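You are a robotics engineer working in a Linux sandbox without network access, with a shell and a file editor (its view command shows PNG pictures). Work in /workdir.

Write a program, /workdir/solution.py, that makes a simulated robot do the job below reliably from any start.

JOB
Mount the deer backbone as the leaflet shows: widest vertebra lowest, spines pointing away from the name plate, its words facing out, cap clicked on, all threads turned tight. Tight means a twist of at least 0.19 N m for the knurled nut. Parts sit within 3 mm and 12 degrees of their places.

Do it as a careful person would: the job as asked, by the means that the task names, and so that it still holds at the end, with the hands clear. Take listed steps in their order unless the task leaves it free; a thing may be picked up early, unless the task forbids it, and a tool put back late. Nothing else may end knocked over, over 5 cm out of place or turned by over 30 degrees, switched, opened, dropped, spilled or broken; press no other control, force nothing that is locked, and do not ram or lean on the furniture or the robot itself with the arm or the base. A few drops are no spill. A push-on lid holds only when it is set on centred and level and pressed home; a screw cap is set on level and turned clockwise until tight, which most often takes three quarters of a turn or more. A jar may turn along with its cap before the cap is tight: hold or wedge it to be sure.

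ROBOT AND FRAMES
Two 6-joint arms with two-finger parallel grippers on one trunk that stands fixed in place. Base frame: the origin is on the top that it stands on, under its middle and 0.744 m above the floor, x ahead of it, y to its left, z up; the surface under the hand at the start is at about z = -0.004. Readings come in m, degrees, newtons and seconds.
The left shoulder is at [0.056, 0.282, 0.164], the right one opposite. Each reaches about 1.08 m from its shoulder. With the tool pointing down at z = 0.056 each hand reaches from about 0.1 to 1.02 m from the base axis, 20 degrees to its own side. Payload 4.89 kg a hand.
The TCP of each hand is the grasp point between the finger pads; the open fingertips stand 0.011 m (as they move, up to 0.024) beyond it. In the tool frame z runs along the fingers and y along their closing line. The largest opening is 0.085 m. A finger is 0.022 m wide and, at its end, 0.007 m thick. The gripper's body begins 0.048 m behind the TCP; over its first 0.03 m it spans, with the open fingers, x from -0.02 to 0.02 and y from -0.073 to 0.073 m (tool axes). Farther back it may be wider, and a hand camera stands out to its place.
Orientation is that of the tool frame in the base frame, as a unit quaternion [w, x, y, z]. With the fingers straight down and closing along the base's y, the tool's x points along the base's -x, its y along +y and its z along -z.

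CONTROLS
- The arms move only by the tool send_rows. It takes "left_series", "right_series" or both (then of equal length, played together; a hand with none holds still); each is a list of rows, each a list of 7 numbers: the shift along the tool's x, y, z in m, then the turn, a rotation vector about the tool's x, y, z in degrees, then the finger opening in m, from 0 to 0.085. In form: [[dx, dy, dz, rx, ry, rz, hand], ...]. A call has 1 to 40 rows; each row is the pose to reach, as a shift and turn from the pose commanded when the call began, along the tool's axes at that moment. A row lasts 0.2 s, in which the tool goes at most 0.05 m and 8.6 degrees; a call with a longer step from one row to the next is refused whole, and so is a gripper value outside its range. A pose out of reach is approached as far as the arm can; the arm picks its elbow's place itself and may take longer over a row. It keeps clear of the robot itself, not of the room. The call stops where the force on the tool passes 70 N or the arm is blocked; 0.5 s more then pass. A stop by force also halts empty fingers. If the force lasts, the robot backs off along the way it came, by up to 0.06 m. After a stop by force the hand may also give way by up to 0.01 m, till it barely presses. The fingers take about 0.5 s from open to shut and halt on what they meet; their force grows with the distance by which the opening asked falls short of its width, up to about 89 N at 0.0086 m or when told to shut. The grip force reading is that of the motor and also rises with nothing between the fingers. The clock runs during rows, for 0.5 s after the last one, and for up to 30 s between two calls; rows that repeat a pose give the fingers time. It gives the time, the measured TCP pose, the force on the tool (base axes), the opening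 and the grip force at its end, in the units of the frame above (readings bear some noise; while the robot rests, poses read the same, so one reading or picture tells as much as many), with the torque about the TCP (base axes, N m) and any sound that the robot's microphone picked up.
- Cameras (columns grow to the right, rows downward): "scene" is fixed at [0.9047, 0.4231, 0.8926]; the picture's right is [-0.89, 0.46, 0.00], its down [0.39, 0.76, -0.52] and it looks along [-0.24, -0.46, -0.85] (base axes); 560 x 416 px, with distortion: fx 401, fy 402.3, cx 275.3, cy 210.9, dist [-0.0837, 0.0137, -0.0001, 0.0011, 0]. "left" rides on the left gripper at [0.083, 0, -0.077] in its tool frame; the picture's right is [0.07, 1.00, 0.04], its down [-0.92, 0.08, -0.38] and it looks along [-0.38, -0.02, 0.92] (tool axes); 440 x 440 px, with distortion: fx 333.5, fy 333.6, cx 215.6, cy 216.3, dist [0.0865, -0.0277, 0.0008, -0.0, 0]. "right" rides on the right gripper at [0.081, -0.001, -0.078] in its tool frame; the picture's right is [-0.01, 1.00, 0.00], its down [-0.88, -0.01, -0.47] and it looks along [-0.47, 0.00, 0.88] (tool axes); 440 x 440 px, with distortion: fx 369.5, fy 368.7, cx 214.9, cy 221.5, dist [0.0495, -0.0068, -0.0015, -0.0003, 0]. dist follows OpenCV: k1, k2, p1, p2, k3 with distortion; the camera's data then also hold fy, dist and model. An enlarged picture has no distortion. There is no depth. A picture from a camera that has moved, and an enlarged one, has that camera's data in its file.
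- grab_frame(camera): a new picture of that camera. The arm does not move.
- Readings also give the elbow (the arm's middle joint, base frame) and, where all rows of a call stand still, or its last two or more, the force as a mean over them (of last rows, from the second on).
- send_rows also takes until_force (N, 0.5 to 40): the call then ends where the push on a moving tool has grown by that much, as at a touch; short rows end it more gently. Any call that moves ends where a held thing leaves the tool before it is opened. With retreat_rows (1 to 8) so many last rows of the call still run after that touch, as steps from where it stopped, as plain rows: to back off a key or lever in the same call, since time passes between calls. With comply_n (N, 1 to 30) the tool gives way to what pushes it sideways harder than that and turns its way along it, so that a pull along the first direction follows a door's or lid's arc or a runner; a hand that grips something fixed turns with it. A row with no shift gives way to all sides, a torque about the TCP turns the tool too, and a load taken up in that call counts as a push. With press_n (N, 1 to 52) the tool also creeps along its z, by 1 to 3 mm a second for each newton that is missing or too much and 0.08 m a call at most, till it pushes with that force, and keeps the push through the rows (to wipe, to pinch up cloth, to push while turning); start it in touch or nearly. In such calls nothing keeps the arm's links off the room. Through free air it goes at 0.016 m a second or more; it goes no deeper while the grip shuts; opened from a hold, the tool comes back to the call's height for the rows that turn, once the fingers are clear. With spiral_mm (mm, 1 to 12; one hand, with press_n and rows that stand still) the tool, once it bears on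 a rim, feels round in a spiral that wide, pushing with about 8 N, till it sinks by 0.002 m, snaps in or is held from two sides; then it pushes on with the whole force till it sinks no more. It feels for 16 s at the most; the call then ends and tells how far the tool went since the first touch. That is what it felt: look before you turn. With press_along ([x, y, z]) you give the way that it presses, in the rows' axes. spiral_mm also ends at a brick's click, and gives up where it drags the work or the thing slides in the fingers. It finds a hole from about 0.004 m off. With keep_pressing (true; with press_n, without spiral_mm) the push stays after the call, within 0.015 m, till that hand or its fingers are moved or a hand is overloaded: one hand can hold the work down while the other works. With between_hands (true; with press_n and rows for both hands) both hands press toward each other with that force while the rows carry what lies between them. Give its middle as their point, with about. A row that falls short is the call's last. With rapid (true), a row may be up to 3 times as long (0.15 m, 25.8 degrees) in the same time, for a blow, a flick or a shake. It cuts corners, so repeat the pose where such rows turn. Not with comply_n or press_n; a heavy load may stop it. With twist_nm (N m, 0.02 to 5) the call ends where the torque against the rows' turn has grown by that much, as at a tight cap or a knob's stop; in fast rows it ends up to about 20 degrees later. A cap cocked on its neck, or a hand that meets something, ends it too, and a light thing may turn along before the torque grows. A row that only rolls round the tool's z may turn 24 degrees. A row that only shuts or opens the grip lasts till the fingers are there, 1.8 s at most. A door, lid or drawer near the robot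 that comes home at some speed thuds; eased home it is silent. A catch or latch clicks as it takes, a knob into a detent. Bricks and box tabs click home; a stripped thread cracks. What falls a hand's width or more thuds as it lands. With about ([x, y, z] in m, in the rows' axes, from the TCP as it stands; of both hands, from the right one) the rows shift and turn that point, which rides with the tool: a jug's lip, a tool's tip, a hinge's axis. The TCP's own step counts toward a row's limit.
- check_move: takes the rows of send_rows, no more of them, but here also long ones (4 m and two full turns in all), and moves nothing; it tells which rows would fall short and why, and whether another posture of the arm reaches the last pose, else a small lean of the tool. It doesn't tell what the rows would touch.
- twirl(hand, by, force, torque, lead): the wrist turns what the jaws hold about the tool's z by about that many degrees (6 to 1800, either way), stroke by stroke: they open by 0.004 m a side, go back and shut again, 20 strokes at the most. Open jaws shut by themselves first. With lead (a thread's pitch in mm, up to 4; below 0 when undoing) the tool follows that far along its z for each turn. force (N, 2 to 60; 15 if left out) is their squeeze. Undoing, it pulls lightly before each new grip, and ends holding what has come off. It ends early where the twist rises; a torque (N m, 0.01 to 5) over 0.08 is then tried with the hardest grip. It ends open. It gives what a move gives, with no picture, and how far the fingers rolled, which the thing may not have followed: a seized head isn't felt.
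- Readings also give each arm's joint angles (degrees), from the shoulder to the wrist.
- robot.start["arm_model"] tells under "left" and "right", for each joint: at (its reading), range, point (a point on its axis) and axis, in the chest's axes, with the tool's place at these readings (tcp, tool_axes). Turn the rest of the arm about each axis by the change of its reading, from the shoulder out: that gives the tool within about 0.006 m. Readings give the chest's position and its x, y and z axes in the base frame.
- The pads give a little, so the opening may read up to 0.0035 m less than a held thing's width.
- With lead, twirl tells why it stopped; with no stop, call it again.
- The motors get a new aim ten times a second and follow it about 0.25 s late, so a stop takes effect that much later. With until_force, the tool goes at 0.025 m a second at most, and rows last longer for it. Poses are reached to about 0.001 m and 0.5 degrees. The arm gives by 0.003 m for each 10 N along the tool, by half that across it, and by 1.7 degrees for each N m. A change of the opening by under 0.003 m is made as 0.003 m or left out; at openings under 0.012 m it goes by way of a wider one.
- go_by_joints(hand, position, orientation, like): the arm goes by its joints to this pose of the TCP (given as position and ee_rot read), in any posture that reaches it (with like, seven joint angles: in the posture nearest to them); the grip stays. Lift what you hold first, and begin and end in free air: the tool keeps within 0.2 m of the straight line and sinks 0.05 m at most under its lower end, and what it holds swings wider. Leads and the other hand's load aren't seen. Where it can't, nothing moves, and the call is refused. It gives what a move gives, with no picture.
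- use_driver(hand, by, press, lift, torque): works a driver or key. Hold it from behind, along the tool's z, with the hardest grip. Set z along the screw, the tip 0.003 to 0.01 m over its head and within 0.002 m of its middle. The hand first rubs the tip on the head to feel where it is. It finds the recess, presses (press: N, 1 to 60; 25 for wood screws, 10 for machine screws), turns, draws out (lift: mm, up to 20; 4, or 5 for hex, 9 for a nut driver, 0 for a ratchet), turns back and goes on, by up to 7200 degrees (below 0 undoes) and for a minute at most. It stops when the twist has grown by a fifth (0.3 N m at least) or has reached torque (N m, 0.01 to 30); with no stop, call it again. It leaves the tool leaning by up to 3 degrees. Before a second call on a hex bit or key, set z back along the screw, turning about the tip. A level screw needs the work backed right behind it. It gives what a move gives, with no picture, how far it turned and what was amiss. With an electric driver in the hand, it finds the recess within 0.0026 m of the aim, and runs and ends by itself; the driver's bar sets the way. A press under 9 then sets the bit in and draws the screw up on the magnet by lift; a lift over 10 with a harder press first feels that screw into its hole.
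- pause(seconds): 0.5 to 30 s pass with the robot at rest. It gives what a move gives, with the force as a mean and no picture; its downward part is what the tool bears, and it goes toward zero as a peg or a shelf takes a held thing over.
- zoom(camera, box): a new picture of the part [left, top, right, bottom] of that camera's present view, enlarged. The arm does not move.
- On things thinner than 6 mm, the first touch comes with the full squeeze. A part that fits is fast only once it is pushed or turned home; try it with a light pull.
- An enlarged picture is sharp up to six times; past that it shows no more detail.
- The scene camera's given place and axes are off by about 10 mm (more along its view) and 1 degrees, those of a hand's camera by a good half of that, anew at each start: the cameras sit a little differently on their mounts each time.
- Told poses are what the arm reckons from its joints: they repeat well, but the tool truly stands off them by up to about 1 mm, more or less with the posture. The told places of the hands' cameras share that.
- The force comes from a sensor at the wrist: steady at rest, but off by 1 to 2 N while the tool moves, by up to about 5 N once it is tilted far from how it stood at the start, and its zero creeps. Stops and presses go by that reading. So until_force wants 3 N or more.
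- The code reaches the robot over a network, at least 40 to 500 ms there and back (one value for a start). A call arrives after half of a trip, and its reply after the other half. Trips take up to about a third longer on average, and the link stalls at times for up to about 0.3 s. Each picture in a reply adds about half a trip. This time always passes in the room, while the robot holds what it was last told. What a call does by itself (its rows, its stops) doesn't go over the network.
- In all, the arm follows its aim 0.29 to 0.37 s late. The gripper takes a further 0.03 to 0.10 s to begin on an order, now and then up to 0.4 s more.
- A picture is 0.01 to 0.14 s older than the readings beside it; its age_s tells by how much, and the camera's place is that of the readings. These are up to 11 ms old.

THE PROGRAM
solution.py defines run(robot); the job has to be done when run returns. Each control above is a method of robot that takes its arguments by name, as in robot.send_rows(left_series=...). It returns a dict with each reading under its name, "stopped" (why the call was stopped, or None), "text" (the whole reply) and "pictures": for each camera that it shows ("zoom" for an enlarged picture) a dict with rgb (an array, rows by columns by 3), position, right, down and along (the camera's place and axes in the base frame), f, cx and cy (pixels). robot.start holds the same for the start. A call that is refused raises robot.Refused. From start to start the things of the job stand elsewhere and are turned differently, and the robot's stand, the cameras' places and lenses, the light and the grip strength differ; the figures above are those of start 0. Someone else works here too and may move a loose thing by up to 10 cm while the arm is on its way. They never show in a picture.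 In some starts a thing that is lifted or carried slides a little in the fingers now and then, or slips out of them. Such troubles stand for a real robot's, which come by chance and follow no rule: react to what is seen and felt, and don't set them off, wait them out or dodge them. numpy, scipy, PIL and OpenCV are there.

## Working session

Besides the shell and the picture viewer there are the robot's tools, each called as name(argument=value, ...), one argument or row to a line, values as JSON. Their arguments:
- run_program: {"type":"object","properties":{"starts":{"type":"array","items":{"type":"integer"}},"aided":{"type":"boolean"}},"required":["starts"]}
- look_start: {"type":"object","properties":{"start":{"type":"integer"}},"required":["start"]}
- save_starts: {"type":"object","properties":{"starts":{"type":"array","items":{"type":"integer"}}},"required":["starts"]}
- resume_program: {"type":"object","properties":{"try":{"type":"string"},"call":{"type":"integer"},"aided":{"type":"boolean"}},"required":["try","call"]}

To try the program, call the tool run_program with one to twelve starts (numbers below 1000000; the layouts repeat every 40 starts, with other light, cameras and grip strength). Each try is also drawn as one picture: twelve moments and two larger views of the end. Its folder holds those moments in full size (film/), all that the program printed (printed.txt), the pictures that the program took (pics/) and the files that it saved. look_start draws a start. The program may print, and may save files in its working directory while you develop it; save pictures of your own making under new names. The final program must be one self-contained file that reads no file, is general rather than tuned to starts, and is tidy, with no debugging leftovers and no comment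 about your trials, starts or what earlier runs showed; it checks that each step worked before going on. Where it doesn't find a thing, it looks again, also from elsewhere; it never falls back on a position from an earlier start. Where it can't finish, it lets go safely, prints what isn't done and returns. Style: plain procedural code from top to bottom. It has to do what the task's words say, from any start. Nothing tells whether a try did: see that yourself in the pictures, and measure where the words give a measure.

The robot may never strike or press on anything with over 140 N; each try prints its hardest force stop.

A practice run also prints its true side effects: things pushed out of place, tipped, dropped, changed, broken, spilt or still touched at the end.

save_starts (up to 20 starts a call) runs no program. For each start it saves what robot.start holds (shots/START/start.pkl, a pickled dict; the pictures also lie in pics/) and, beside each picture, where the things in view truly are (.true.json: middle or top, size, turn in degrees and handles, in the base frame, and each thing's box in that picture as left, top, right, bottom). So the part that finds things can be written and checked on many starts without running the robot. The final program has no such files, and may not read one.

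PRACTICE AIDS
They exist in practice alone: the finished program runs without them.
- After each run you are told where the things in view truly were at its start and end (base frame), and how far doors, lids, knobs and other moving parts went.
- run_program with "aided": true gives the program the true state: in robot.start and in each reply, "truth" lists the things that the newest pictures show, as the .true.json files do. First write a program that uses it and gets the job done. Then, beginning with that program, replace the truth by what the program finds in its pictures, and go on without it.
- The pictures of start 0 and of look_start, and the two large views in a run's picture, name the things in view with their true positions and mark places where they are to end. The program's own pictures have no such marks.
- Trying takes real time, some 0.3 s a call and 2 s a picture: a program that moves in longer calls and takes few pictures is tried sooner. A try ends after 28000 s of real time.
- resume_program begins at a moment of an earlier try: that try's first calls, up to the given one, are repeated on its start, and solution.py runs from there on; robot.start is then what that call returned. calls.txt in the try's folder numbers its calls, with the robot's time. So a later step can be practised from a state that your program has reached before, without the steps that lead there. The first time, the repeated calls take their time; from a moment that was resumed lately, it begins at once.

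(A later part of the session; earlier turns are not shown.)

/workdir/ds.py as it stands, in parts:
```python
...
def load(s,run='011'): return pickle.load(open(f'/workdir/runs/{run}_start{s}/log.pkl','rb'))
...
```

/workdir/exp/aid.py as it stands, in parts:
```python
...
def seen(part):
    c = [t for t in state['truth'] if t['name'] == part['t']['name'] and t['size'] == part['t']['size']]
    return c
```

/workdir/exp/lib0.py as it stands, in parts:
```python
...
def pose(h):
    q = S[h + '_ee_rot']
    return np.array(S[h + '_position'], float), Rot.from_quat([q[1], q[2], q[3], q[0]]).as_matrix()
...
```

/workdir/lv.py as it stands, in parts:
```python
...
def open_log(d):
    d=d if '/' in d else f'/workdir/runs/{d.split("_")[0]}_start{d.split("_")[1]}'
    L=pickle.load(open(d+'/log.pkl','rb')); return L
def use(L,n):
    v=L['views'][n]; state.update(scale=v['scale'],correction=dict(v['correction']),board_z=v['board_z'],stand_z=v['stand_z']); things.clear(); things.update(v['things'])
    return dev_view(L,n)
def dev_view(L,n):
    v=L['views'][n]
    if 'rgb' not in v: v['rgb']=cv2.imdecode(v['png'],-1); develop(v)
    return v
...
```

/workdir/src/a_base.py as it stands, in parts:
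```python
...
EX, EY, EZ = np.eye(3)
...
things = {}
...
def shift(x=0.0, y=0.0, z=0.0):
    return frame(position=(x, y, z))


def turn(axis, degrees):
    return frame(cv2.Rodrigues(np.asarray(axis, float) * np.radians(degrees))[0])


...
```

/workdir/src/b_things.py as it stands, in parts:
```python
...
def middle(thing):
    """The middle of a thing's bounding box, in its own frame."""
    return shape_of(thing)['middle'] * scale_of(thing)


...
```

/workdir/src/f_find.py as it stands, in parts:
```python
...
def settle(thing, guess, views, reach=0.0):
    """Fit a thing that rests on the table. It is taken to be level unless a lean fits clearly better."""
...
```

```bash
cd /workdir && cat src/e_fit.py && cat dev.py | head -60
```

```text
# ---------------------------------------------------------------- fitting shapes to pictures

CAMERA_DOUBT = np.r_[np.full(3, 7 * MM), np.full(3, np.radians(0.8))]
VIEW_DOUBT = {True: 0.3 * MM, False: 6 * MM}  # how far views may disagree, by whether their camera is calibrated


def hidden_by(thing, points, eye):
    """Which points the thing's solids hide from the eye, all in the thing's frame."""
    form, scale = shape_of(thing), scale_of(thing)
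    normals, offsets = form['planes'][:, :3].astype(np.float32), form['planes'][:, 3] * scale + 0.1 * MM
    here = points.astype(np.float32) @ normals.T + offsets.astype(np.float32)
    change = (normals @ eye + offsets).astype(np.float32) - here
    crossing = -here / np.where(change == 0, 1e-9, change)
    enters = np.maximum.reduceat(np.where(change < 0, crossing, 0), form['firsts'], axis=1)
    leaves = np.minimum.reduceat(np.where(change >= 0, crossing, 1), form['firsts'], axis=1)
    return (np.maximum(enters, 0) < leaves).any(1)


def outline(thing, pose, view, count=260, others=()):
    """Points on the edges that the thing would show in this view, with their pixels and the edges' normals there."""
    form, scale = shape_of(thing), scale_of(thing)
    eye = carry(inverse(pose), camera(view)[:3, 3])
    facing = (form['planes'] @ np.r_[eye / scale, 1] > 0)[form['sides']]
    edges = [form['edges'][(facing[:, 0] != facing[:, 1]) | (facing[:, 0] & form['creases'])]]
    lifts = [np.zeros((len(edges[0]), 3))]
    for loop, normal, depth in form['marks']:
        if unit(eye - loop[0, 0] * scale) @ normal > (0.6 if depth else 0.2):
            edges.append(loop)
            lifts.append(np.tile(normal * depth, (len(loop), 1)))
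    first_mark, edges, lifts = len(edges[0]), np.concatenate(edges) * scale, np.concatenate(lifts)
    along = edges[:, 1] - edges[:, 0]
    ends = np.r_[0, np.cumsum(np.linalg.norm(unit(edges[:, 1] - eye) - unit(edges[:, 0] - eye), axis=1))]
    rows, columns = view['open'].shape
    step = min(ends[-1] / count, 4 * rows / count / view['f'])
    share, index = np.modf(np.interp(np.arange(step / 2, ends[-1], step), ends, np.arange(len(ends))))
    index = index.astype(int)
    local = edges[index, 0] + share[:, None] * along[index]
    points = carry(pose, local)
    pixels = project(view, points)
    shown = ((pixels > 2) & (pixels < [columns - 3, rows - 3])).all(1)
    shown[shown] = view['open'][tuple(pixels[shown, ::-1].astype(int).T)]
    in_view = shown.mean()
    shown[shown] = ~hidden_by(thing, (local + lifts[index])[shown], eye)
    unhidden = max(1, shown.sum())
    for other, place in others:
        back = inverse(place)
        shown[shown] = ~hidden_by(other, carry(back, points[shown]), carry(back @ pose, eye))
    tangents = unit(project(view, carry(pose, local + 1e-4 * unit(along[index]))[shown]) - pixels[shown])
    return {'points': points[shown], 'pixels': pixels[shown], 'normals': tangents[:, ::-1] * [1, -1],
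            'marks': index[shown] >= first_mark, 'in_view': in_view * shown.sum() / unhidden}


def pixels_per_metre(view, point):
    return view['f'] / max(carry(inverse(camera(view)), point)[2], 0.03)


def gradients(image, blur):
    image = cv2.GaussianBlur(image.astype(np.float32), (0, 0), blur)
    return cv2.Sobel(image, -1, 1, 0, scale=1 / 8), cv2.Sobel(image, -1, 0, 1, scale=1 / 8)


def edge_maps(view, shrink):
    """For each of twelve directions, how clearly the shrunk picture shows an edge across it."""
    cache = view['cache']
    if shrink not in cache:
        dx, dy = gradients(cv2.resize(view['tones'], None, fx=1 / shrink, fy=1 / shrink, interpolation=cv2.INTER_AREA), 0.7)
        xx, xy, yy = (dx * dx).sum(2), (dx * dy).sum(2), (dy * dy).sum(2)
        floor = 1.2 * np.sqrt(np.percentile(xx + yy, 35))
        across = [np.sqrt(np.maximum(xx * np.cos(a) ** 2 + xy * np.sin(2 * a) + yy * np.sin(a) ** 2, 0))
                  for a in np.arange(12, dtype=np.float32) * np.float32(np.pi / 12)]
        clear = [np.maximum(across[k] - 1.5 * across[k - 6] - floor, 0) for k in range(12)]
        cache[shrink] = np.array([cv2.GaussianBlur(edge / (edge + 4 + floor), (0, 0), 0.7) for edge in clear])
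    return cache[shrink]


def best_shift(view, edge, reach, grain):
    """The shift in pixels, by up to reach metres, that lays these edges best on the picture, and how well."""
    if len(edge['points']) < 12:
        return np.zeros(2), 0.0
    density = pixels_per_metre(view, edge['points'].mean(0))
    shrink = int(np.clip(round(grain * density), 1, 8))
    span = int(np.clip(reach * density / shrink, 2, 90))
    cache = view['cache']
    if (shrink, span) not in cache:
        padded = np.pad(edge_maps(view, shrink), ((0, 0), (span, span + 1), (span, span + 1)), constant_values=0.05)
        cache[shrink, span] = sliding_window_view(padded, (2 * span + 1, 2 * span + 1), (1, 2))
    columns, rows = ((edge['pixels'] + 0.5) / shrink).astype(int).T
    directions = np.round(np.arctan2(edge['normals'][:, 1], edge['normals'][:, 0]) * 12 / np.pi).astype(int) % 12
    scores = cache[shrink, span][directions, rows, columns].mean(0)
    row, column = np.unravel_index(scores.argmax(), scores.shape)
    return shrink * (np.array([column, row]) - span), scores.max()


def edge_offsets(view, pixels, normals, spread):
    """How far along each normal the picture shows the likeliest edge, and how clear that edge is (0 to 1)."""
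    cache = view['cache']
    if 'slopes' not in cache:
        cache['slopes'] = gradients(view['tones'], 1.1)
        cache['noise'] = np.percentile(np.linalg.norm(cache['slopes'][0], axis=2), 40)
    steps = np.arange(-int(2.5 * spread) - 2, int(2.5 * spread) + 3)
    tangents = normals[:, ::-1] * [1, -1]
    spots = pixels[:, None] + steps[:, None] * normals[:, None]
    dx, dy = (sum(cv2.remap(slope, (spots + side * tangents[:, None]).astype(np.float32), None, cv2.INTER_LINEAR)
                  for side in (-2, 0, 2)) / 3 for slope in cache['slopes'])
    across, along = (np.linalg.norm(dx * way[:, None, :1] + dy * way[:, None, 1:], axis=2) for way in (normals, tangents))
    strength = np.maximum(across - 1.5 * along - 1.3 * cache['noise'], 0)[:, 1:-1]
    before, here, after = across[:, :-2], across[:, 1:-1], across[:, 2:]
    clear = np.where((here > before) & (here >= after), strength / (strength + 0.5 + cache['noise']), 0)
    places = steps[1:-1] + np.clip(0.5 * (before - after) / np.minimum(before - 2 * here + after, -1e-6), -0.5, 0.5)
    best = np.arange(len(pixels)), (clear * np.exp(-0.5 * (places / spread) ** 2)).argmax(1)
    return places[best], clear[best]


def backing(edge, weights):
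    """How well an outline is seen, from 0 to 1. The worst of its sides, directions and marks counts for half."""
    offsets = edge['pixels'] - edge['pixels'].mean(0)
    main = np.linalg.eigh(edge['normals'].T @ edge['normals'])[1]
    groups = [*(offsets @ main > 0).T, np.abs(edge['normals'] @ main[:, 0]) > 0.7, edge['marks']]
    return (weights.mean() + min(weights[side].mean() for group in groups for side in (group, ~group) if side.sum() > 4)) / 2


def fit(thing, guess, views, doubt, reach=0.0, others=(), calibrate=(), scale_doubt=0.0):
    """Lay the thing's shape on the views. Gives its pose and, for each view, the share of its edges that are seen.

    doubt is how far the guess may be off: along x, y and z in m, then about x, y and z in degrees. With reach, each
    view is first searched that far round the guess. The cameras named in calibrate and the kit's scale are corrected too.
    """
    grain, views = shape_of(thing)['grain'], [vivid(view) if thing['kind'] == 'cap' else view for view in views]
    doubts = np.r_[doubt[:3], np.radians(doubt[3:]), scale_doubt,
                   np.concatenate([CAMERA_DOUBT * (hand in calibrate) for hand in HANDS]),
                   np.repeat([VIEW_DOUBT[view['hand'] in [*state['stand_z'], *calibrate]] for view in views], 2) * (len(views) > 1)]
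    pose, moved = guess.copy(), np.zeros(len(doubts))
    for spread in ([None] if reach else []) + [2.2 * grain, 1.6 * grain, 1.1 * grain, 0.8 * grain, 0.6 * grain, 0.5 * grain, 0.5 * grain]:
        pivot = carry(pose, middle(thing))
        matrices, misses, support = [np.eye(len(doubts))], [-moved], []
        for number, view in enumerate(views):
            edge = outline(thing, pose, view, others=others)
            if len(edge['points']) < 12:
                support.append(0.0)
                continue
            lens, normals = camera(view), edge['normals']
            first = next(k for k, earlier in enumerate(views) if np.allclose(earlier['told'], view['told'], atol=3e-4))
            own = slice(19 + 2 * first, 21 + 2 * first)
            local = carry(inverse(lens), edge['points'])
            density = view['f'] / local[:, 2]
            if spread is None:
                offsets, weights = normals @ best_shift(view, edge, reach, grain)[0], np.ones(len(normals))
            else:
                pixels = edge['pixels'] + density[:, None] * (moved * doubts)[own]
                width = np.clip(spread * np.median(density), 1.2, 16)
                offsets, clear = edge_offsets(view, pixels, normals, width)
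                weights = clear * np.exp(-0.5 * (offsets / width) ** 2)
                support.append(backing(edge, weights))
            pull = np.c_[normals, -(normals * local[:, :2]).sum(1) / local[:, 2]]
            world = pull @ lens[:3, :3].T
            matrix = np.zeros((len(normals), len(doubts)))
            matrix[:, :7] = np.c_[world, np.cross(edge['points'] - pivot, world),
                                  (world * (edge['points'] - pose[:3, 3])).sum(1)]
            column = 7 + 6 * HANDS.index(view['hand'])
            matrix[:, column:column + 6] = -np.c_[pull, np.cross(local, pull)]
            matrix[:, own] = normals
            trust = np.sqrt(weights) / np.maximum(grain, 1.5 / density)
            matrices.append(matrix * doubts * trust[:, None])
            misses.append(offsets / density * trust)
        matrix, miss = np.vstack(matrices), np.concatenate(misses)
        change = np.linalg.solve(matrix.T @ matrix, matrix.T @ miss)
        moved += change
        change *= doubts
        pose = shift(*(pivot + change[:3])) @ turn(change[3:6], np.degrees(1)) @ shift(*-pivot) @ pose
        state['scale'] *= 1 + change[6]
        for hand, part in zip(HANDS, (change[7:13], change[13:19])):
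            state['correction'][hand] = state['correction'][hand] @ shift(*part[:3]) @ turn(part[3:], np.degrees(1))
    return pose, np.array(support)


# exec'd by dev scripts: loads the sources and dataset helpers
import sys,glob,time,pickle; sys.path.insert(0,'/workdir')
from ds import load, show
import mock
for _f in sorted(glob.glob('/workdir/src/*.py')): exec(compile(open(_f).read(),_f,'exec'))
np.set_printoptions(precision=2,suppress=True,linewidth=170)
STARTS=(1,3,4,5,7,8,12,13,18)
KIND = {'slate': 'stand', 'loin ': 'bone', 'cork ': 'disc', 'name ': 'plate', 'knurl': 'nut', 'acorn': 'cap'}
def kind_of(t): return KIND.get(t['name'][:5]) or ('leaflet' if 'leaflet' in t['name'] else 'board' if 'board' in t['name'] else None)
def thing_of(t):
    k=kind_of(t); th=dict(kind=k,name=k)
    if k=='bone': th['rank']=int(round((126.3-1000*t['size'][0]/state['scale'])/14.6))
    return th
def true_pose(t):
    th=thing_of(t); c=np.array(t['centre'])
    if th['kind']=='stand': return upright([c[0],c[1],t['foot_top_z'][0]],t['yaw'])
    if th['kind']=='board': return upright(c,t['yaw'])
    if th['kind']=='leaflet': return upright([c[0],c[1],t['foot_top_z'][0]],t['yaw'])@shift(y=-0.0965)
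    if th['kind']=='cap' and t['tilt']>45: return upright(c,t['yaw'])@turn(EX,-90)@shift(*-middle(th))
    return upright(c,t['yaw'])@shift(*-middle(th))
def open_start(s,run='011',cal=True):
    wake_up(mock.Mock(s)); L=load(s,run)
    st=[t for t in L['truth'] if 'slate' in t['name']][0]; state['scale']=st['size'][2]/0.2513; state['board_z']=st['foot_top_z'][0]
    L['stand']=true_pose(st)
    if cal:
        c=pickle.load(open(f'/workdir/tmp/cal{s}.pkl','rb')); state['scale']=c['scale']; state['correction']=c['correction']; L['stand_fit']=c['pose']
    for v in L['views']: develop(v)
    return L
def draw(v,things,count=400):
    im=v['rgb'].copy(); im[~v['open']]//=2
    for th,pose in things:
        for u in outline(th,pose,v,count)['pixels']: cv2.circle(im,tuple((u*16).round().astype(int)),14,(255,0,255),-1,cv2.LINE_AA,4)
    return im
def err(pose,true): return np.r_[1000*(pose[:3,3]-true[:3,3]),turn_vector(pose@inverse(true))]
def nearest_truth(v,kind):
    c=[t for t in v['truth'] if kind_of(t)==kind]
    return min(c,key=lambda t:np.linalg.norm(project(v,np.array(t['centre']))-220)+1000*np.linalg.norm(camera(v)[:3,3]-t['centre'])) if c else None
```

```bash
cd /workdir && cat > tmp/flip.py <<'E'
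import sys
exec(open('/workdir/lv.py').read().split("if __name__")[0])
def twin(th,pose): return pose@shift(*middle(th))@turn(EY,180)@shift(*-middle(th))
for d in sys.argv[2:]:
    L=open_log(d); F=L['fits']; seen=set()
    for i,f in enumerate(F):
        if f['by']=='pick_up' and f['thing']['kind']==sys.argv[1] and len(f['views'])==2 and tuple(f['views']) not in seen:
            seen.add(tuple(f['views'])); th=f['thing']; a,b=f['views']
            use(L,b); V=[dev_view(L,a),dev_view(L,b)]
            if b+1>=len(L['views']) or 'measure_hold' not in L['views'][b+1]['tag']: continue
            V.append(dev_view(L,b+1))
            me=[t for t in things.values() if t['kind']==th['kind'] and t['rank']==th['rank']][0]
            out=[]
            for p in (f['pose'],twin(th,f['pose'])):
                q,s=settle(me,p,V[:2],0.004); q3,s3=settle(me,q,V,0.002)
                out.append(np.r_[s,s3[2]])
            print(d,th['rank'],out[0],out[1],'diff',out[0]-out[1])
E
OMP_NUM_THREADS=1 python tmp/flip.py nut 020_50 020_49 020_84 020_91 019_11 019_14 019_48 019_55 019_7; OMP_NUM_THREADS=1 python tmp/flip.py bone 020_50 020_49 020_84 020_91
```

```text
020_50 5 [0.64 0.69 0.7 ] [0.47 0.24 0.25] diff [0.17 0.45 0.45]
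020_50 5 [0.59 0.49 0.46] [0.44 0.52 0.53] diff [ 0.15 -0.03 -0.07]
020_49 5 [0.59 0.64 0.73] [0.35 0.25 0.27] diff [0.24 0.4  0.46]
020_84 5 [0.65 0.69 0.78] [0.5  0.24 0.29] diff [0.15 0.44 0.49]
020_91 5 [0.65 0.68 0.66] [0.5  0.27 0.24] diff [0.16 0.42 0.42]
019_11 5 [0.64 0.65 0.71] [0.5  0.25 0.25] diff [0.14 0.4  0.45]
019_14 5 [0.62 0.67 0.7 ] [0.46 0.23 0.24] diff [0.16 0.44 0.46]
019_48 5 [0.63 0.65 0.74] [0.46 0.24 0.25] diff [0.17 0.42 0.48]
019_55 5 [0.72 0.69 0.74] [0.54 0.28 0.26] diff [0.18 0.41 0.48]
019_7 5 [0.63 0.62 0.75] [0.47 0.21 0.25] diff [0.16 0.41 0.49]
020_50 0 [0.73 0.63 0.63] [0.66 0.54 0.52] diff [0.07 0.08 0.11]
020_50 1 [0.73 0.62 0.65] [0.61 0.57 0.55] diff [0.12 0.05 0.11]
020_50 2 [0.72 0.64 0.59] [0.59 0.51 0.49] diff [0.13 0.12 0.11]
020_50 3 [0.71 0.68 0.68] [0.62 0.52 0.48] diff [0.09 0.16 0.19]
020_50 4 [0.75 0.67 0.62] [0.64 0.53 0.45] diff [0.12 0.14 0.17]
020_50 5 [0.73 0.65 0.57] [0.6  0.51 0.47] diff [0.13 0.14 0.1 ]
020_50 5 [0.72 0.64 0.57] [0.61 0.48 0.46] diff [0.11 0.16 0.1 ]
020_49 0 [0.67 0.57 0.63] [0.64 0.51 0.46] diff [0.03 0.06 0.17]
020_49 1 [0.73 0.64 0.65] [0.64 0.52 0.46] diff [0.09 0.11 0.18]
020_49 2 [0.69 0.6  0.6 ] [0.59 0.49 0.42] diff [0.1  0.11 0.18]
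020_49 3 [0.76 0.66 0.63] [0.62 0.48 0.43] diff [0.14 0.18 0.2 ]
020_49 4 [0.71 0.61 0.54] [0.61 0.51 0.4 ] diff [0.1  0.11 0.14]
020_49 5 [0.75 0.66 0.57] [0.62 0.5  0.45] diff [0.13 0.16 0.12]
020_84 0 [0.71 0.67 0.62] [0.66 0.52 0.48] diff [0.06 0.15 0.14]
020_84 1 [0.72 0.64 0.64] [0.65 0.52 0.44] diff [0.07 0.12 0.2 ]
020_84 2 [0.75 0.68 0.64] [0.64 0.52 0.44] diff [0.11 0.17 0.2 ]
020_84 3 [0.64 0.63 0.64] [0.51 0.47 0.44] diff [0.13 0.16 0.2 ]
020_84 4 [0.71 0.67 0.59] [0.6  0.52 0.44] diff [0.11 0.15 0.15]
020_84 5 [0.76 0.65 0.61] [0.62 0.49 0.45] diff [0.14 0.16 0.16]
020_91 0 [0.66 0.63 0.65] [0.54 0.53 0.55] diff [0.12 0.11 0.11]
020_91 1 [0.7  0.61 0.65] [0.63 0.49 0.52] diff [0.07 0.12 0.13]
020_91 2 [0.75 0.66 0.65] [0.62 0.51 0.5 ] diff [0.13 0.16 0.15]
020_91 3 [0.73 0.68 0.63] [0.63 0.49 0.46] diff [0.1  0.19 0.18]
020_91 4 [0.72 0.67 0.64] [0.61 0.51 0.5 ] diff [0.11 0.16 0.14]
020_91 5 [0.7  0.62 0.6 ] [0.62 0.51 0.47] diff [0.09 0.11 0.13]
```

```bash
cd /workdir && grep " g0.0/" runs/020_start84/log.txt | head -3 | cut -c1-130; grep "twist_nm" runs/020_start84/log.txt | head -1 | cut -c1-130; grep -h " g0.0/" runs/018*/log.txt | grep -v "g0.0/2" | head -4 | cut -c1-130; python - <<'E'
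import json,glob
print([ (round(t.get('tilt',-1))) for f in sorted(glob.glob('/workdir/shots/*/pics/*scene*.true.json')) for t in (lambda j: j if isinstance(j,list) else j.get('things',[]))(json.load(open(f))) if 'cap' in t['name']])
print([ (round(t.get('tilt',-1))) for f in sorted(glob.glob('/workdir/shots/*/pics/*scene*.true.json')) for t in (lambda j: j if isinstance(j,list) else j.get('things',[]))(json.load(open(f))) if 'nut' in t['name']])
E
sed -n 1,140p src/c_arm.py
```

```text
  117.8 c68      . r 1  <113.5 -57.8 250.6 y95.2 l149.9> g0.0/2.9 G 87.8 F [0.4, -1.3, 3.1] Q 0.05   
  120.2 c69      . r 8  <152.1 -16.1 251.2 y95.1 l150.1> g0.0/2.9 G 87.9 F [-2.5, -0.8, 2.4] Q -0.28   
  761.8 c467   . l 1  <469.6 -69.4 245.5 y-54.0 l179.9> g0.0/26.9 G 92.2 F [1.8, 0.0, 1.4] Q -0.01   
  682.4 c436   . l 16 {'twist_nm': 0.07} <470.3 -69.8 245.6 y-22.1 l179.8> g22.0/26.4 G 27.9 F [0.7, -0.9, 1.1] Q -0.01   
 1283.6 c616   . l 1  <548.7 -46.1 302.8 y148.1 l179.5> g0.0/0.0 G 23.0 F [-0.8, 0.8, -0.1] Q 0.0   
 1285.1 c617   . l 3  <551.0 -42.9 285.4 y147.6 l179.8> g0.0/0.0 G 22.8 F [-0.7, 0.6, -0.5] Q 0.02   
 1288.0 c618   . l 14 {'until_force': 4} <550.3 -43.0 277.0 y147.6 l179.8> g0.0/0.0 G 22.7 F [0.4, 0.8, 1.3] Q 0.02  stopped in ro
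 1289.2 c619     . l 1  <550.4 -43.0 276.7 y147.6 l179.7> g0.0/0.0 G 23.1 F [-0.2, 1.0, 4.1] Q 0.02   
[87, 90, 90, 90, 90, 90, 90, 87, 87, 90, 87, 90, 90, 90, 90, 87, 90, 90, 87]
[0, 16, 0, 0, 0, 0, 0, 0, 0, 54, 0, 0, 0, 0, 0, 0, 0, 0, 16]
# ---------------------------------------------------------------- the arms' shape

UPPER_ARM, FOREARM, WRIST_LINK, WRIST_OFFSET, TOOL_LENGTH = 0.425, 0.392, 0.1, 0.134, 0.242
LINK_RADII = np.array([0.062, 0.056, 0.056, 0.046, 0.046, 0.046, 0.043])
ROLL_LIMIT = 171.0
WIDE_OPEN = 0.085
PALM = 0.048  # behind the TCP
GIVE = 0.5 * MM  # per newton
WAITING_PLACES = list(itertools.product((0, 25, -20, 50, -45, 75), (0.5, 0.22)))  # swing and height


def fingertip(gap):
    """How far the fingertips stand beyond the TCP at this opening."""
    return np.sqrt(0.057 ** 2 - (gap / 2 - 0.006) ** 2) - 0.033


def wrist_axes(hand, position, pointing):
    """The arm's outward direction, its pitch axis and the direction of its last link."""
    reach = position - TOOL_LENGTH * pointing - state['shoulder'][hand]
    swing = np.arctan2(reach[1], reach[0]) + SIDE[hand] * np.arcsin(min(1, WRIST_OFFSET / np.hypot(*reach[:2])))
    outward = np.array([np.cos(swing), np.sin(swing), 0])
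    pitch = np.array([-outward[1], outward[0], 0])
    return outward, pitch, unit(cross(pointing, pitch))


def wrist_roll(hand, pose):
    link = wrist_axes(hand, pose[:3, 3], pose[:3, 2])[2]
    return np.degrees(np.arctan2(link @ pose[:3, 1], -link @ pose[:3, 0]))


def rolled_pose(hand, position, pointing, roll):
    link = wrist_axes(hand, position, pointing)[2]
    return frame(np.column_stack([-link, cross(link, pointing), pointing]), position) @ turn(EZ, roll)


def arm_links(hand, pose, strict=True):
    """The ends of the arm's links at this tool pose; None where the posture is out of reach or awkward."""
    position, pointing = pose[:3, 3], pose[:3, 2]
    outward, pitch, link = wrist_axes(hand, position, pointing)
    base, inward = state['shoulder'][hand], -SIDE[hand] * pitch
    wrist = position - TOOL_LENGTH * pointing
    knuckle = wrist - WRIST_LINK * link
    out, up = (knuckle - base) @ outward, knuckle[2] - base[2]
    span = np.hypot(out, up)
    rise = np.arctan2(up, out) + np.arccos(min(1, (UPPER_ARM ** 2 + span ** 2 - FOREARM ** 2) / (2 * UPPER_ARM * span)))
    elbow = base + UPPER_ARM * (np.cos(rise) * outward + np.sin(rise) * EZ)
    forearm_end = knuckle - WRIST_OFFSET * inward
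    fore = forearm_end - elbow
    bend = wrap(heading((link @ outward, link[2])) - heading((fore @ outward, fore[2])))
    if strict and (not 0.17 < span < 0.8 or abs(pointing @ pitch) > 0.93 or not -125 < bend < 165
                   or (wrist - base) @ outward < 0.2 or abs(wrist_roll(hand, pose)) > ROLL_LIMIT):
        return None
    return np.array([[base, base + 0.14 * inward], [base + 0.138 * inward, elbow + 0.138 * inward],
                     [elbow, elbow + 0.14 * inward], [elbow, forearm_end], [forearm_end, knuckle],
                     [knuckle - 0.02 * link, wrist], [wrist - 0.02 * pointing, position - 0.125 * pointing]])


def hand_boxes(gap):
    """The gripper as boxes in the tool frame: low corner and high corner."""
    tip, half = fingertip(gap), gap / 2
    finger = np.array([[[-0.011, half, tip - 0.02], [0.011, half + 0.0075, tip]],
                       [[-0.011, half, tip - 0.04], [0.011, half + 0.015, tip - 0.018]],
                       [[-0.02, half, tip - 0.07], [0.02, half + 0.034, tip - 0.035]],
                       [[-0.02, half, -0.085], [0.02, max(0.066, half + 0.032), tip - 0.055]]])
    mirrored = finger.copy()
    mirrored[:, :, 1] = -finger[:, ::-1, 1]
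    body = [[[-0.02, -0.04, -0.09], [0.02, 0.04, -PALM]], [[-0.062, -0.03, -0.135], [0.04, 0.03, -0.078]],
            [[0.04, -0.02, -0.125], [0.112, 0.02, -0.066]]]
    return np.concatenate([finger, mirrored, body])


def box_corners(boxes):
    return np.array([[box[i, 0], box[j, 1], box[k, 2]] for box in boxes for i in (0, 1) for j in (0, 1) for k in (0, 1)])


def box_distance(points, boxes):
    outside = np.maximum(np.maximum(boxes[:, None, 0] - points, points - boxes[:, None, 1]), 0)
    return np.sqrt((outside ** 2).sum(-1))


def link_distance(points, links):
    start, along = links[:, None, 0], links[:, None, 1] - links[:, None, 0]
    share = np.clip(((points - start) * along).sum(-1) / (along ** 2).sum(-1), 0, 1)
    return np.sqrt(((points - start - share[..., None] * along) ** 2).sum(-1))


def link_cloud(hand, pose):
    return np.vstack([balls(line(a, b, 0.02), radius) for (a, b), radius in zip(arm_links(hand, pose, False), LINK_RADII)])


def arm_cloud(hand, pose):
    return np.vstack([link_cloud(hand, pose), balls(carry(pose, box_corners(hand_boxes(WIDE_OPEN))), 0.012)])


def obstacles(*but):
    """A cloud of the things, but for those named, and of the robot's mast and the feet of its arms."""
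    fixed = [balls(line([0, 0, 0], [0, 0, 0.06], 0.03), 0.056), balls(line([-0.005, 0, 0.1], [-0.165, 0, 0.8], 0.02), 0.025)]
    for shoulder in state['shoulder'].values():
        foot = shoulder * [1, 1, 0]
        fixed += [balls(line(foot, shoulder, 0.03), 0.075), balls(foot + rectangle(0.13, 0.13, 0), 0.022)]
    return np.vstack(fixed + [cloud_of(thing, thing['pose']) for thing in placed(*but)])


def clearance(hand, pose, gap, cloud, load=None):
    """Free room round the fingers at this pose. The bulkier parts of the robot count as nearer than they are.

    The upper arm counts only where it all but touches a thing, since the leaflet may stand right before a shoulder.
    """
    links = arm_links(hand, pose)
    if links is None:
        return -1.0
    points, radii = cloud[:, :3], cloud[:, 3]
    high = points[:, 2] + radii > min(0.08, links[2:, :, 2].min() - 0.09)
    rooms = link_distance(points[high], links) - LINK_RADII[:, None] - radii[high] - 0.008
    graze = rooms[:2, (radii[high] == 0) | (points[high, 2] > 0.3)].min(initial=1)
    boxes = hand_boxes(gap)
    margins = np.array([0, 0, 0.002, 0.004] * 2 + [0.004] * 3)
    corners = carry(pose, box_corners(boxes[margins > 0]))
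    room = min(rooms[2:].min(initial=1), graze if graze < 0 else 1,
               (link_distance(corners, links[:4]) - LINK_RADII[:4, None]).min() - 0.01,
               corners[:, 2].min() - state['board_z'] - 0.005,
               (links[3:, :, 2] - LINK_RADII[3:, None]).min() - state['board_z'] - 0.02)
    if load is not None:
        boxes, margins = np.concatenate([boxes, [load]]), np.r_[margins, 0]
    local = carry(inverse(pose), points)
    near = (np.abs(local - [0.025, 0, -0.04]) - radii[:, None]).max(1) < 0.13
    return min(room, (box_distance(local[near], boxes) - margins[:, None] - radii[near]).min(initial=1))


# ---------------------------------------------------------------- moving

def call(name, **arguments):
    try:
        reply = getattr(state['robot'], name)(**arguments)
    except state['robot'].Refused as refusal:
        raise Trouble(f'the robot refused a call: {refusal}')
    state['read'].update({key: value for key, value in reply.items() if key.startswith(HANDS)})
    state['heard'] += str(reply.get('heard') or '')
    return reply
```

```bash
cd /workdir && sed -n 140,368p src/c_arm.py; grep -n -A8 "^def hand_down\|^def turn(\|^def lean\|^def apart" src/a_base.py
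```

```text
def tool(hand):
    w, x, y, z = state['read'][hand + '_ee_rot']
    return frame(Rotation.from_quat([x, y, z, w]).as_matrix(), state['read'][hand + '_position'])


def opening(hand):
    return state['read'][hand + '_finger_gap']


def force(hand):
    return np.array(state['read'][hand + '_wrist_force'])


def between(hand, a, b, step=0.045, angle=7.5):
    """Poses from a to b: straight in position, and with the wrist never rolled past its limit."""
    rolls = wrist_roll(hand, a), wrist_roll(hand, b)
    count = int(np.ceil(max(apart(a, b)[0] / step, apart(a, b)[1] / angle, 1)))
    for _ in range(6):
        poses = [rolled_pose(hand, a[:3, 3] * (1 - s) + b[:3, 3] * s, unit(a[:3, 2] * (1 - s) + b[:3, 2] * s),
                             rolls[0] * (1 - s) + rolls[1] * s) for s in np.arange(count + 1) / count]
        cosine = min((np.sum(p[:3, :3] * q[:3, :3]) - 1) / 2 for p, q in zip(poses, poses[1:]))
        sharpest = np.degrees(np.arccos(np.clip(cosine, -1, 1)))
        if sharpest < angle + 0.8:
            return poses[1:]
        count = min(int(np.ceil(count * sharpest / angle)), 120)
    return None


def play(hand, poses, **options):
    """Send the tool through these poses, one row each. Ends at the first stop."""
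    while True:
        back = inverse(state['aim'][hand])
        rows = []
        for pose in poses[:40]:
            rotation = turn_vector(back @ pose)
            if rows and np.linalg.norm(rotation) > 165:
                break
            rows.append([*map(float, (back @ pose)[:3, 3]), *map(float, rotation), float(state['gap'][hand])])
        reply = call('send_rows', **{hand + '_series': rows}, **options)
        goal, poses = poses[len(rows) - 1], poses[len(rows):]
        miss, (distance, angle) = inverse(goal) @ tool(hand), apart(goal, tool(hand))
        state['aim'][hand] = tool(hand)
        if reply['stopped']:
            return reply
        if distance > 0.008 + GIVE * np.linalg.norm(force(hand)) or angle > 5:
            raise Trouble('the arm fell short of its goal')
        state['aim'][hand] = goal @ shift(*miss[:3, 3] / 2) @ turn(turn_vector(miss), 0.5)
        if not poses:
            return reply


def slide(hand, goal, step=0.045, **options):
    """Move straight to the goal, without a search for a free way."""
    poses = between(hand, state['aim'][hand], goal, step)
    if poses is None:
        raise Trouble('the wrist cannot follow a straight move')
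    return play(hand, poses, **options)


def pinpoint(hand, goal, tolerance=0.8 * MM):
    """Move straight to the goal and make up for what the arm falls short of it."""
    slide(hand, goal, 0.008)
    for _ in range(5):
        miss = goal[:3, 3] - tool(hand)[:3, 3]
        if not tolerance < np.linalg.norm(miss[:2]) < 4 * MM:
            break
        slide(hand, shift(*0.7 * miss[:2]) @ state['aim'][hand])


def exits(hand, pose, height, thorough):
    """Ways out of a pose, each a list of stations. One of them rises to the given height."""
    roll, foot = wrist_roll(hand, pose), state['shoulder'][hand][:2]

    def raised(z, reach=0.78, pointing=pose[:3, 2], start=pose):
        outward = start[:2, 3] - foot
        place = foot + unit(outward) * min(reach, np.linalg.norm(outward))
        return rolled_pose(hand, np.r_[place, max(z, start[2, 3])], pointing, roll)

    top, back = state['board_z'] + 0.33, pose @ shift(z=-0.08)
    drawn_in = raised(top + 0.08, 0.4, -EZ)
    ways = [[], [raised(height, 1)], [raised(top)], [raised(top + 0.08, 0.72)], [raised(top, pointing=-EZ)], [drawn_in],
            [raised(top), drawn_in], [back, raised(top, start=back)], [back, raised(top, pointing=-EZ, start=back)]]
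    for offset in ring(0.1, 0.06, 6) if thorough else ():
        sidestep = raised(0, pointing=-EZ, start=shift(*offset) @ pose)
        ways += [[sidestep], [sidestep, raised(top, pointing=-EZ, start=sidestep)]]
    return ways


def swept(hand, a, b):
    """Stations from a to b that lead the wrist round the shoulder instead of across it."""
    ends = [(carry(pose, -TOOL_LENGTH * EZ) - state['shoulder'][hand]) * [1, 1, 0] for pose in (a, b)]
    swing = heading(ends[1]) - heading(ends[0])
    if abs(swing) < 35:
        return [a, b]
    pointing = unit(a[:3, 2] + b[:3, 2])
    wrist = carry(turn(EZ, swing / 2), unit(ends[0])) * np.linalg.norm(ends, axis=1).mean() + state['shoulder'][hand]
    position = np.r_[(wrist + TOOL_LENGTH * pointing)[:2], (a[2, 3] + b[2, 3]) / 2]
    midway = rolled_pose(hand, position, pointing, (wrist_roll(hand, a) + wrist_roll(hand, b)) / 2)
    return swept(hand, a, midway) + swept(hand, midway, b)[1:]


def free_ways(hand, goal, cloud, thorough=False):
    """Ways to the goal that keep clear of the cloud, the shortest first. Each is a list of poses."""
    start, load = state['aim'][hand], state['load'][hand]
    gap = max(state['gap'][hand], min(WIDE_OPEN, opening(hand)))
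    ends = [clearance(hand, pose, gap, cloud, load) for pose in (start, goal)]

    def free(stations):
        for a, b in itertools.pairwise(stations):
            for pose in between(hand, a, b, 0.02, 8) or [None]:
                if pose is None or clearance(hand, pose, gap, cloud, load) < min(0.02, *(
                        room - 0.002 + (0.1 if room > -1 else 10) * np.linalg.norm(pose[:2, 3] - end[:2, 3])
                        for room, end in zip(ends, (start, goal)))):
                    return False
        return True

    outs, ins = ([[end] + way for way in exits(hand, end, height, thorough) if free([end] + way)]
                 for end, height in ((start, goal[2, 3]), (goal, start[2, 3])))
    for out, way_in in sorted(itertools.product(outs, ins), key=lambda pair: sum(
            effort(hand, b, a) + 0.1 for a, b in itertools.pairwise(pair[0] + pair[1][::-1]))):
        crossing = swept(hand, out[-1], way_in[-1])
        if free(crossing):
            legs = [between(hand, a, b) for a, b in itertools.pairwise(out + crossing[1:-1] + way_in[::-1])]
            if all(legs):
                yield [pose for leg in legs for pose in leg]


def effort(hand, goal, start=None):
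    """About how many rows it takes to get to the goal."""
    start = state['aim'][hand] if start is None else start
    distance, angle = apart(start, goal)
    return max(distance / 0.045, angle / 7.5, abs(wrist_roll(hand, goal) - wrist_roll(hand, start)) / 7.5)


def follow(hand, way):
    reply = play(hand, way + way[-1:])
    if reply['stopped']:
        raise Trouble(reply['stopped'])


def waiting_pose(hand, swing, height, roll=0.0):
    """The arm drawn in, swung out to its own side by so many degrees, with the hand this high over the shoulder."""
    offset = carry(turn(EZ, SIDE[hand] * swing), [0.3, -SIDE[hand] * WRIST_OFFSET, height])
    return rolled_pose(hand, state['shoulder'][hand] + offset, -EZ, roll)


def waiting_places(hand, poses, cloud, least=0.03, roll=0.0):
    """Where this arm can wait, clear of the cloud, while the other takes these poses: the room left, and the pose."""
    coming = np.vstack([arm_cloud(OTHER[hand], pose) for pose in poses])
    for swing, height in WAITING_PLACES:
        place = waiting_pose(hand, swing, height, roll)
        room = cloud_distance(arm_cloud(hand, place), coming)
        if room > least and (own_room := clearance(hand, place, WIDE_OPEN, cloud)) > -4 * MM:
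            yield min(room, 0.09 if own_room > 0 else least), place


def withdraw(hand, places):
    """Take the arm, past the other, to the first of these places that it can reach. Tells whether there was one."""
    for place in places:
        if effort(hand, place) < 0.5:
            return True
        for way in free_ways(hand, place, np.vstack([obstacles(), arm_cloud(OTHER[hand], tool(OTHER[hand]))])):
            follow(hand, way)
            return True
    return False


def make_way(hand, poses, cloud):
    """Take this arm to a waiting place that leaves the other room for these poses. Tells whether there was one."""
    roll = np.clip(wrist_roll(hand, tool(hand)), -100, 100)
    places = list(waiting_places(hand, poses, cloud, roll=roll)) or list(waiting_places(hand, poses, cloud))
    return withdraw(hand, [place for _, place in sorted(places, key=lambda entry: 0.001 * effort(hand, entry[1]) - entry[0])])


def stand_back():
    """Take both arms up and away from everything, the lower one first."""
    for hand in sorted(HANDS, key=lambda hand: tool(hand)[2, 3]) * 2:
        cloud = np.vstack([arm_cloud(OTHER[hand], tool(OTHER[hand]))] + [cloud_of(thing, thing['pose']) for thing in placed()])
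        places = [waiting_pose(hand, swing, height) for swing, height in WAITING_PLACES]
        rooms = [min(0.05, cloud_distance(arm_cloud(hand, place), cloud)) for place in places]
        withdraw(hand, [places[number] for number in np.argsort(np.negative(rooms), kind='stable') if rooms[number] > 0.015])
    state['clear'] = all(tool(hand)[2, 3] > state['board_z'] + 0.35 for hand in HANDS)


def go(hand, goal, onward, cloud, may_withdraw=True):
    """Move to the goal, with the other arm clear of the way, the onward poses and the cloud. Tells whether it could."""
    other = OTHER[hand]
    _, place = max(waiting_places(other, [goal, *onward], cloud), key=lambda entry: entry[0], default=(0, None))
    if place is None:
        return False
    for way in itertools.islice(free_ways(hand, goal, obstacles()), 4):
        if make_way(other, [tool(hand), *way[::-2], *onward], cloud):
            follow(hand, way)
            return True
    way = next(free_ways(hand, goal, np.vstack([obstacles(), arm_cloud(other, place)]), True), None)
    if way and withdraw(other, [place]):
        follow(hand, way)
        return True
    return may_withdraw and make_way(hand, [tool(other), place], obstacles()) and go(hand, goal, onward, cloud, False)


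def travel(hand, goals, room=0.001):
    """Go to the first of the goals that is free and can be reached. Tells whether there was one."""
    cloud = obstacles()
    free = (goal for goal in goals if clearance(hand, goal, state['gap'][hand], cloud, state['load'][hand]) > room)
    return any(go(hand, goal, [shift(z=-0.06) @ goal], cloud) for goal in itertools.islice(free, 5))


def travel_to(hand, goal):
    if not travel(hand, [goal]):
        raise Trouble('there is no free way for the arm')


def set_gap(hand, gap):
    state['gap'][hand] = float(np.clip(gap, 0, WIDE_OPEN))
    return play(hand, [state['aim'][hand]])


def roll_by(hand, degrees, **options):
    """Roll the tool about its own axis."""
    count, before = max(1, int(np.ceil(abs(degrees) / 24))), wrist_roll(hand, tool(hand))
    rows = [[0, 0, 0, 0, 0, float(degrees * min(k + 1, count) / count), state['gap'][hand]] for k in range(count + 2)]
    reply = call('send_rows', **{hand + '_series': rows}, **options)
    state['aim'][hand] = state['aim'][hand] @ turn(EZ, wrist_roll(hand, tool(hand)) - before if reply['stopped'] else degrees)
    return reply


39:def turn(axis, degrees):
40-    return frame(cv2.Rodrigues(np.asarray(axis, float) * np.radians(degrees))[0])
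41-
42-
43-def inverse(pose):
44-    return frame(pose[:3, :3].T, -pose[:3, :3].T @ pose[:3, 3])
45-
46-
47-def carry(pose, points):
--
67:def lean(axis):
68-    """Degrees between a direction and straight up."""
69-    return np.degrees(np.arccos(np.clip(axis[2], -1, 1)))
70-
71-
72-def turn_vector(pose):
73-    return Rotation.from_matrix(pose[:3, :3]).as_rotvec(degrees=True)
74-
75-
76:def apart(a, b):
77-    """Distance in m and angle in degrees between two poses."""
78-    return np.linalg.norm(a[:3, 3] - b[:3, 3]), np.linalg.norm(turn_vector(inverse(a) @ b))
79-
80-
81-def upright(position, yaw=0.0):
82-    return shift(*position) @ turn(EZ, yaw)
83-
84-
85:def hand_down(position, azimuth, tilt=0.0):
86-    """Fingers down, camera on the side of the azimuth. A positive tilt swings the camera up over the fingers."""
87-    return upright(position, azimuth) @ turn(EX, 180) @ turn(EY, tilt)
88-
89-
90-def line(a, b, step):
91-    a, b = np.array(a, float), np.array(b, float)
92-    return np.linspace(a, b, max(2, int(np.ceil(np.linalg.norm(b - a) / step)) + 1))
93-
```

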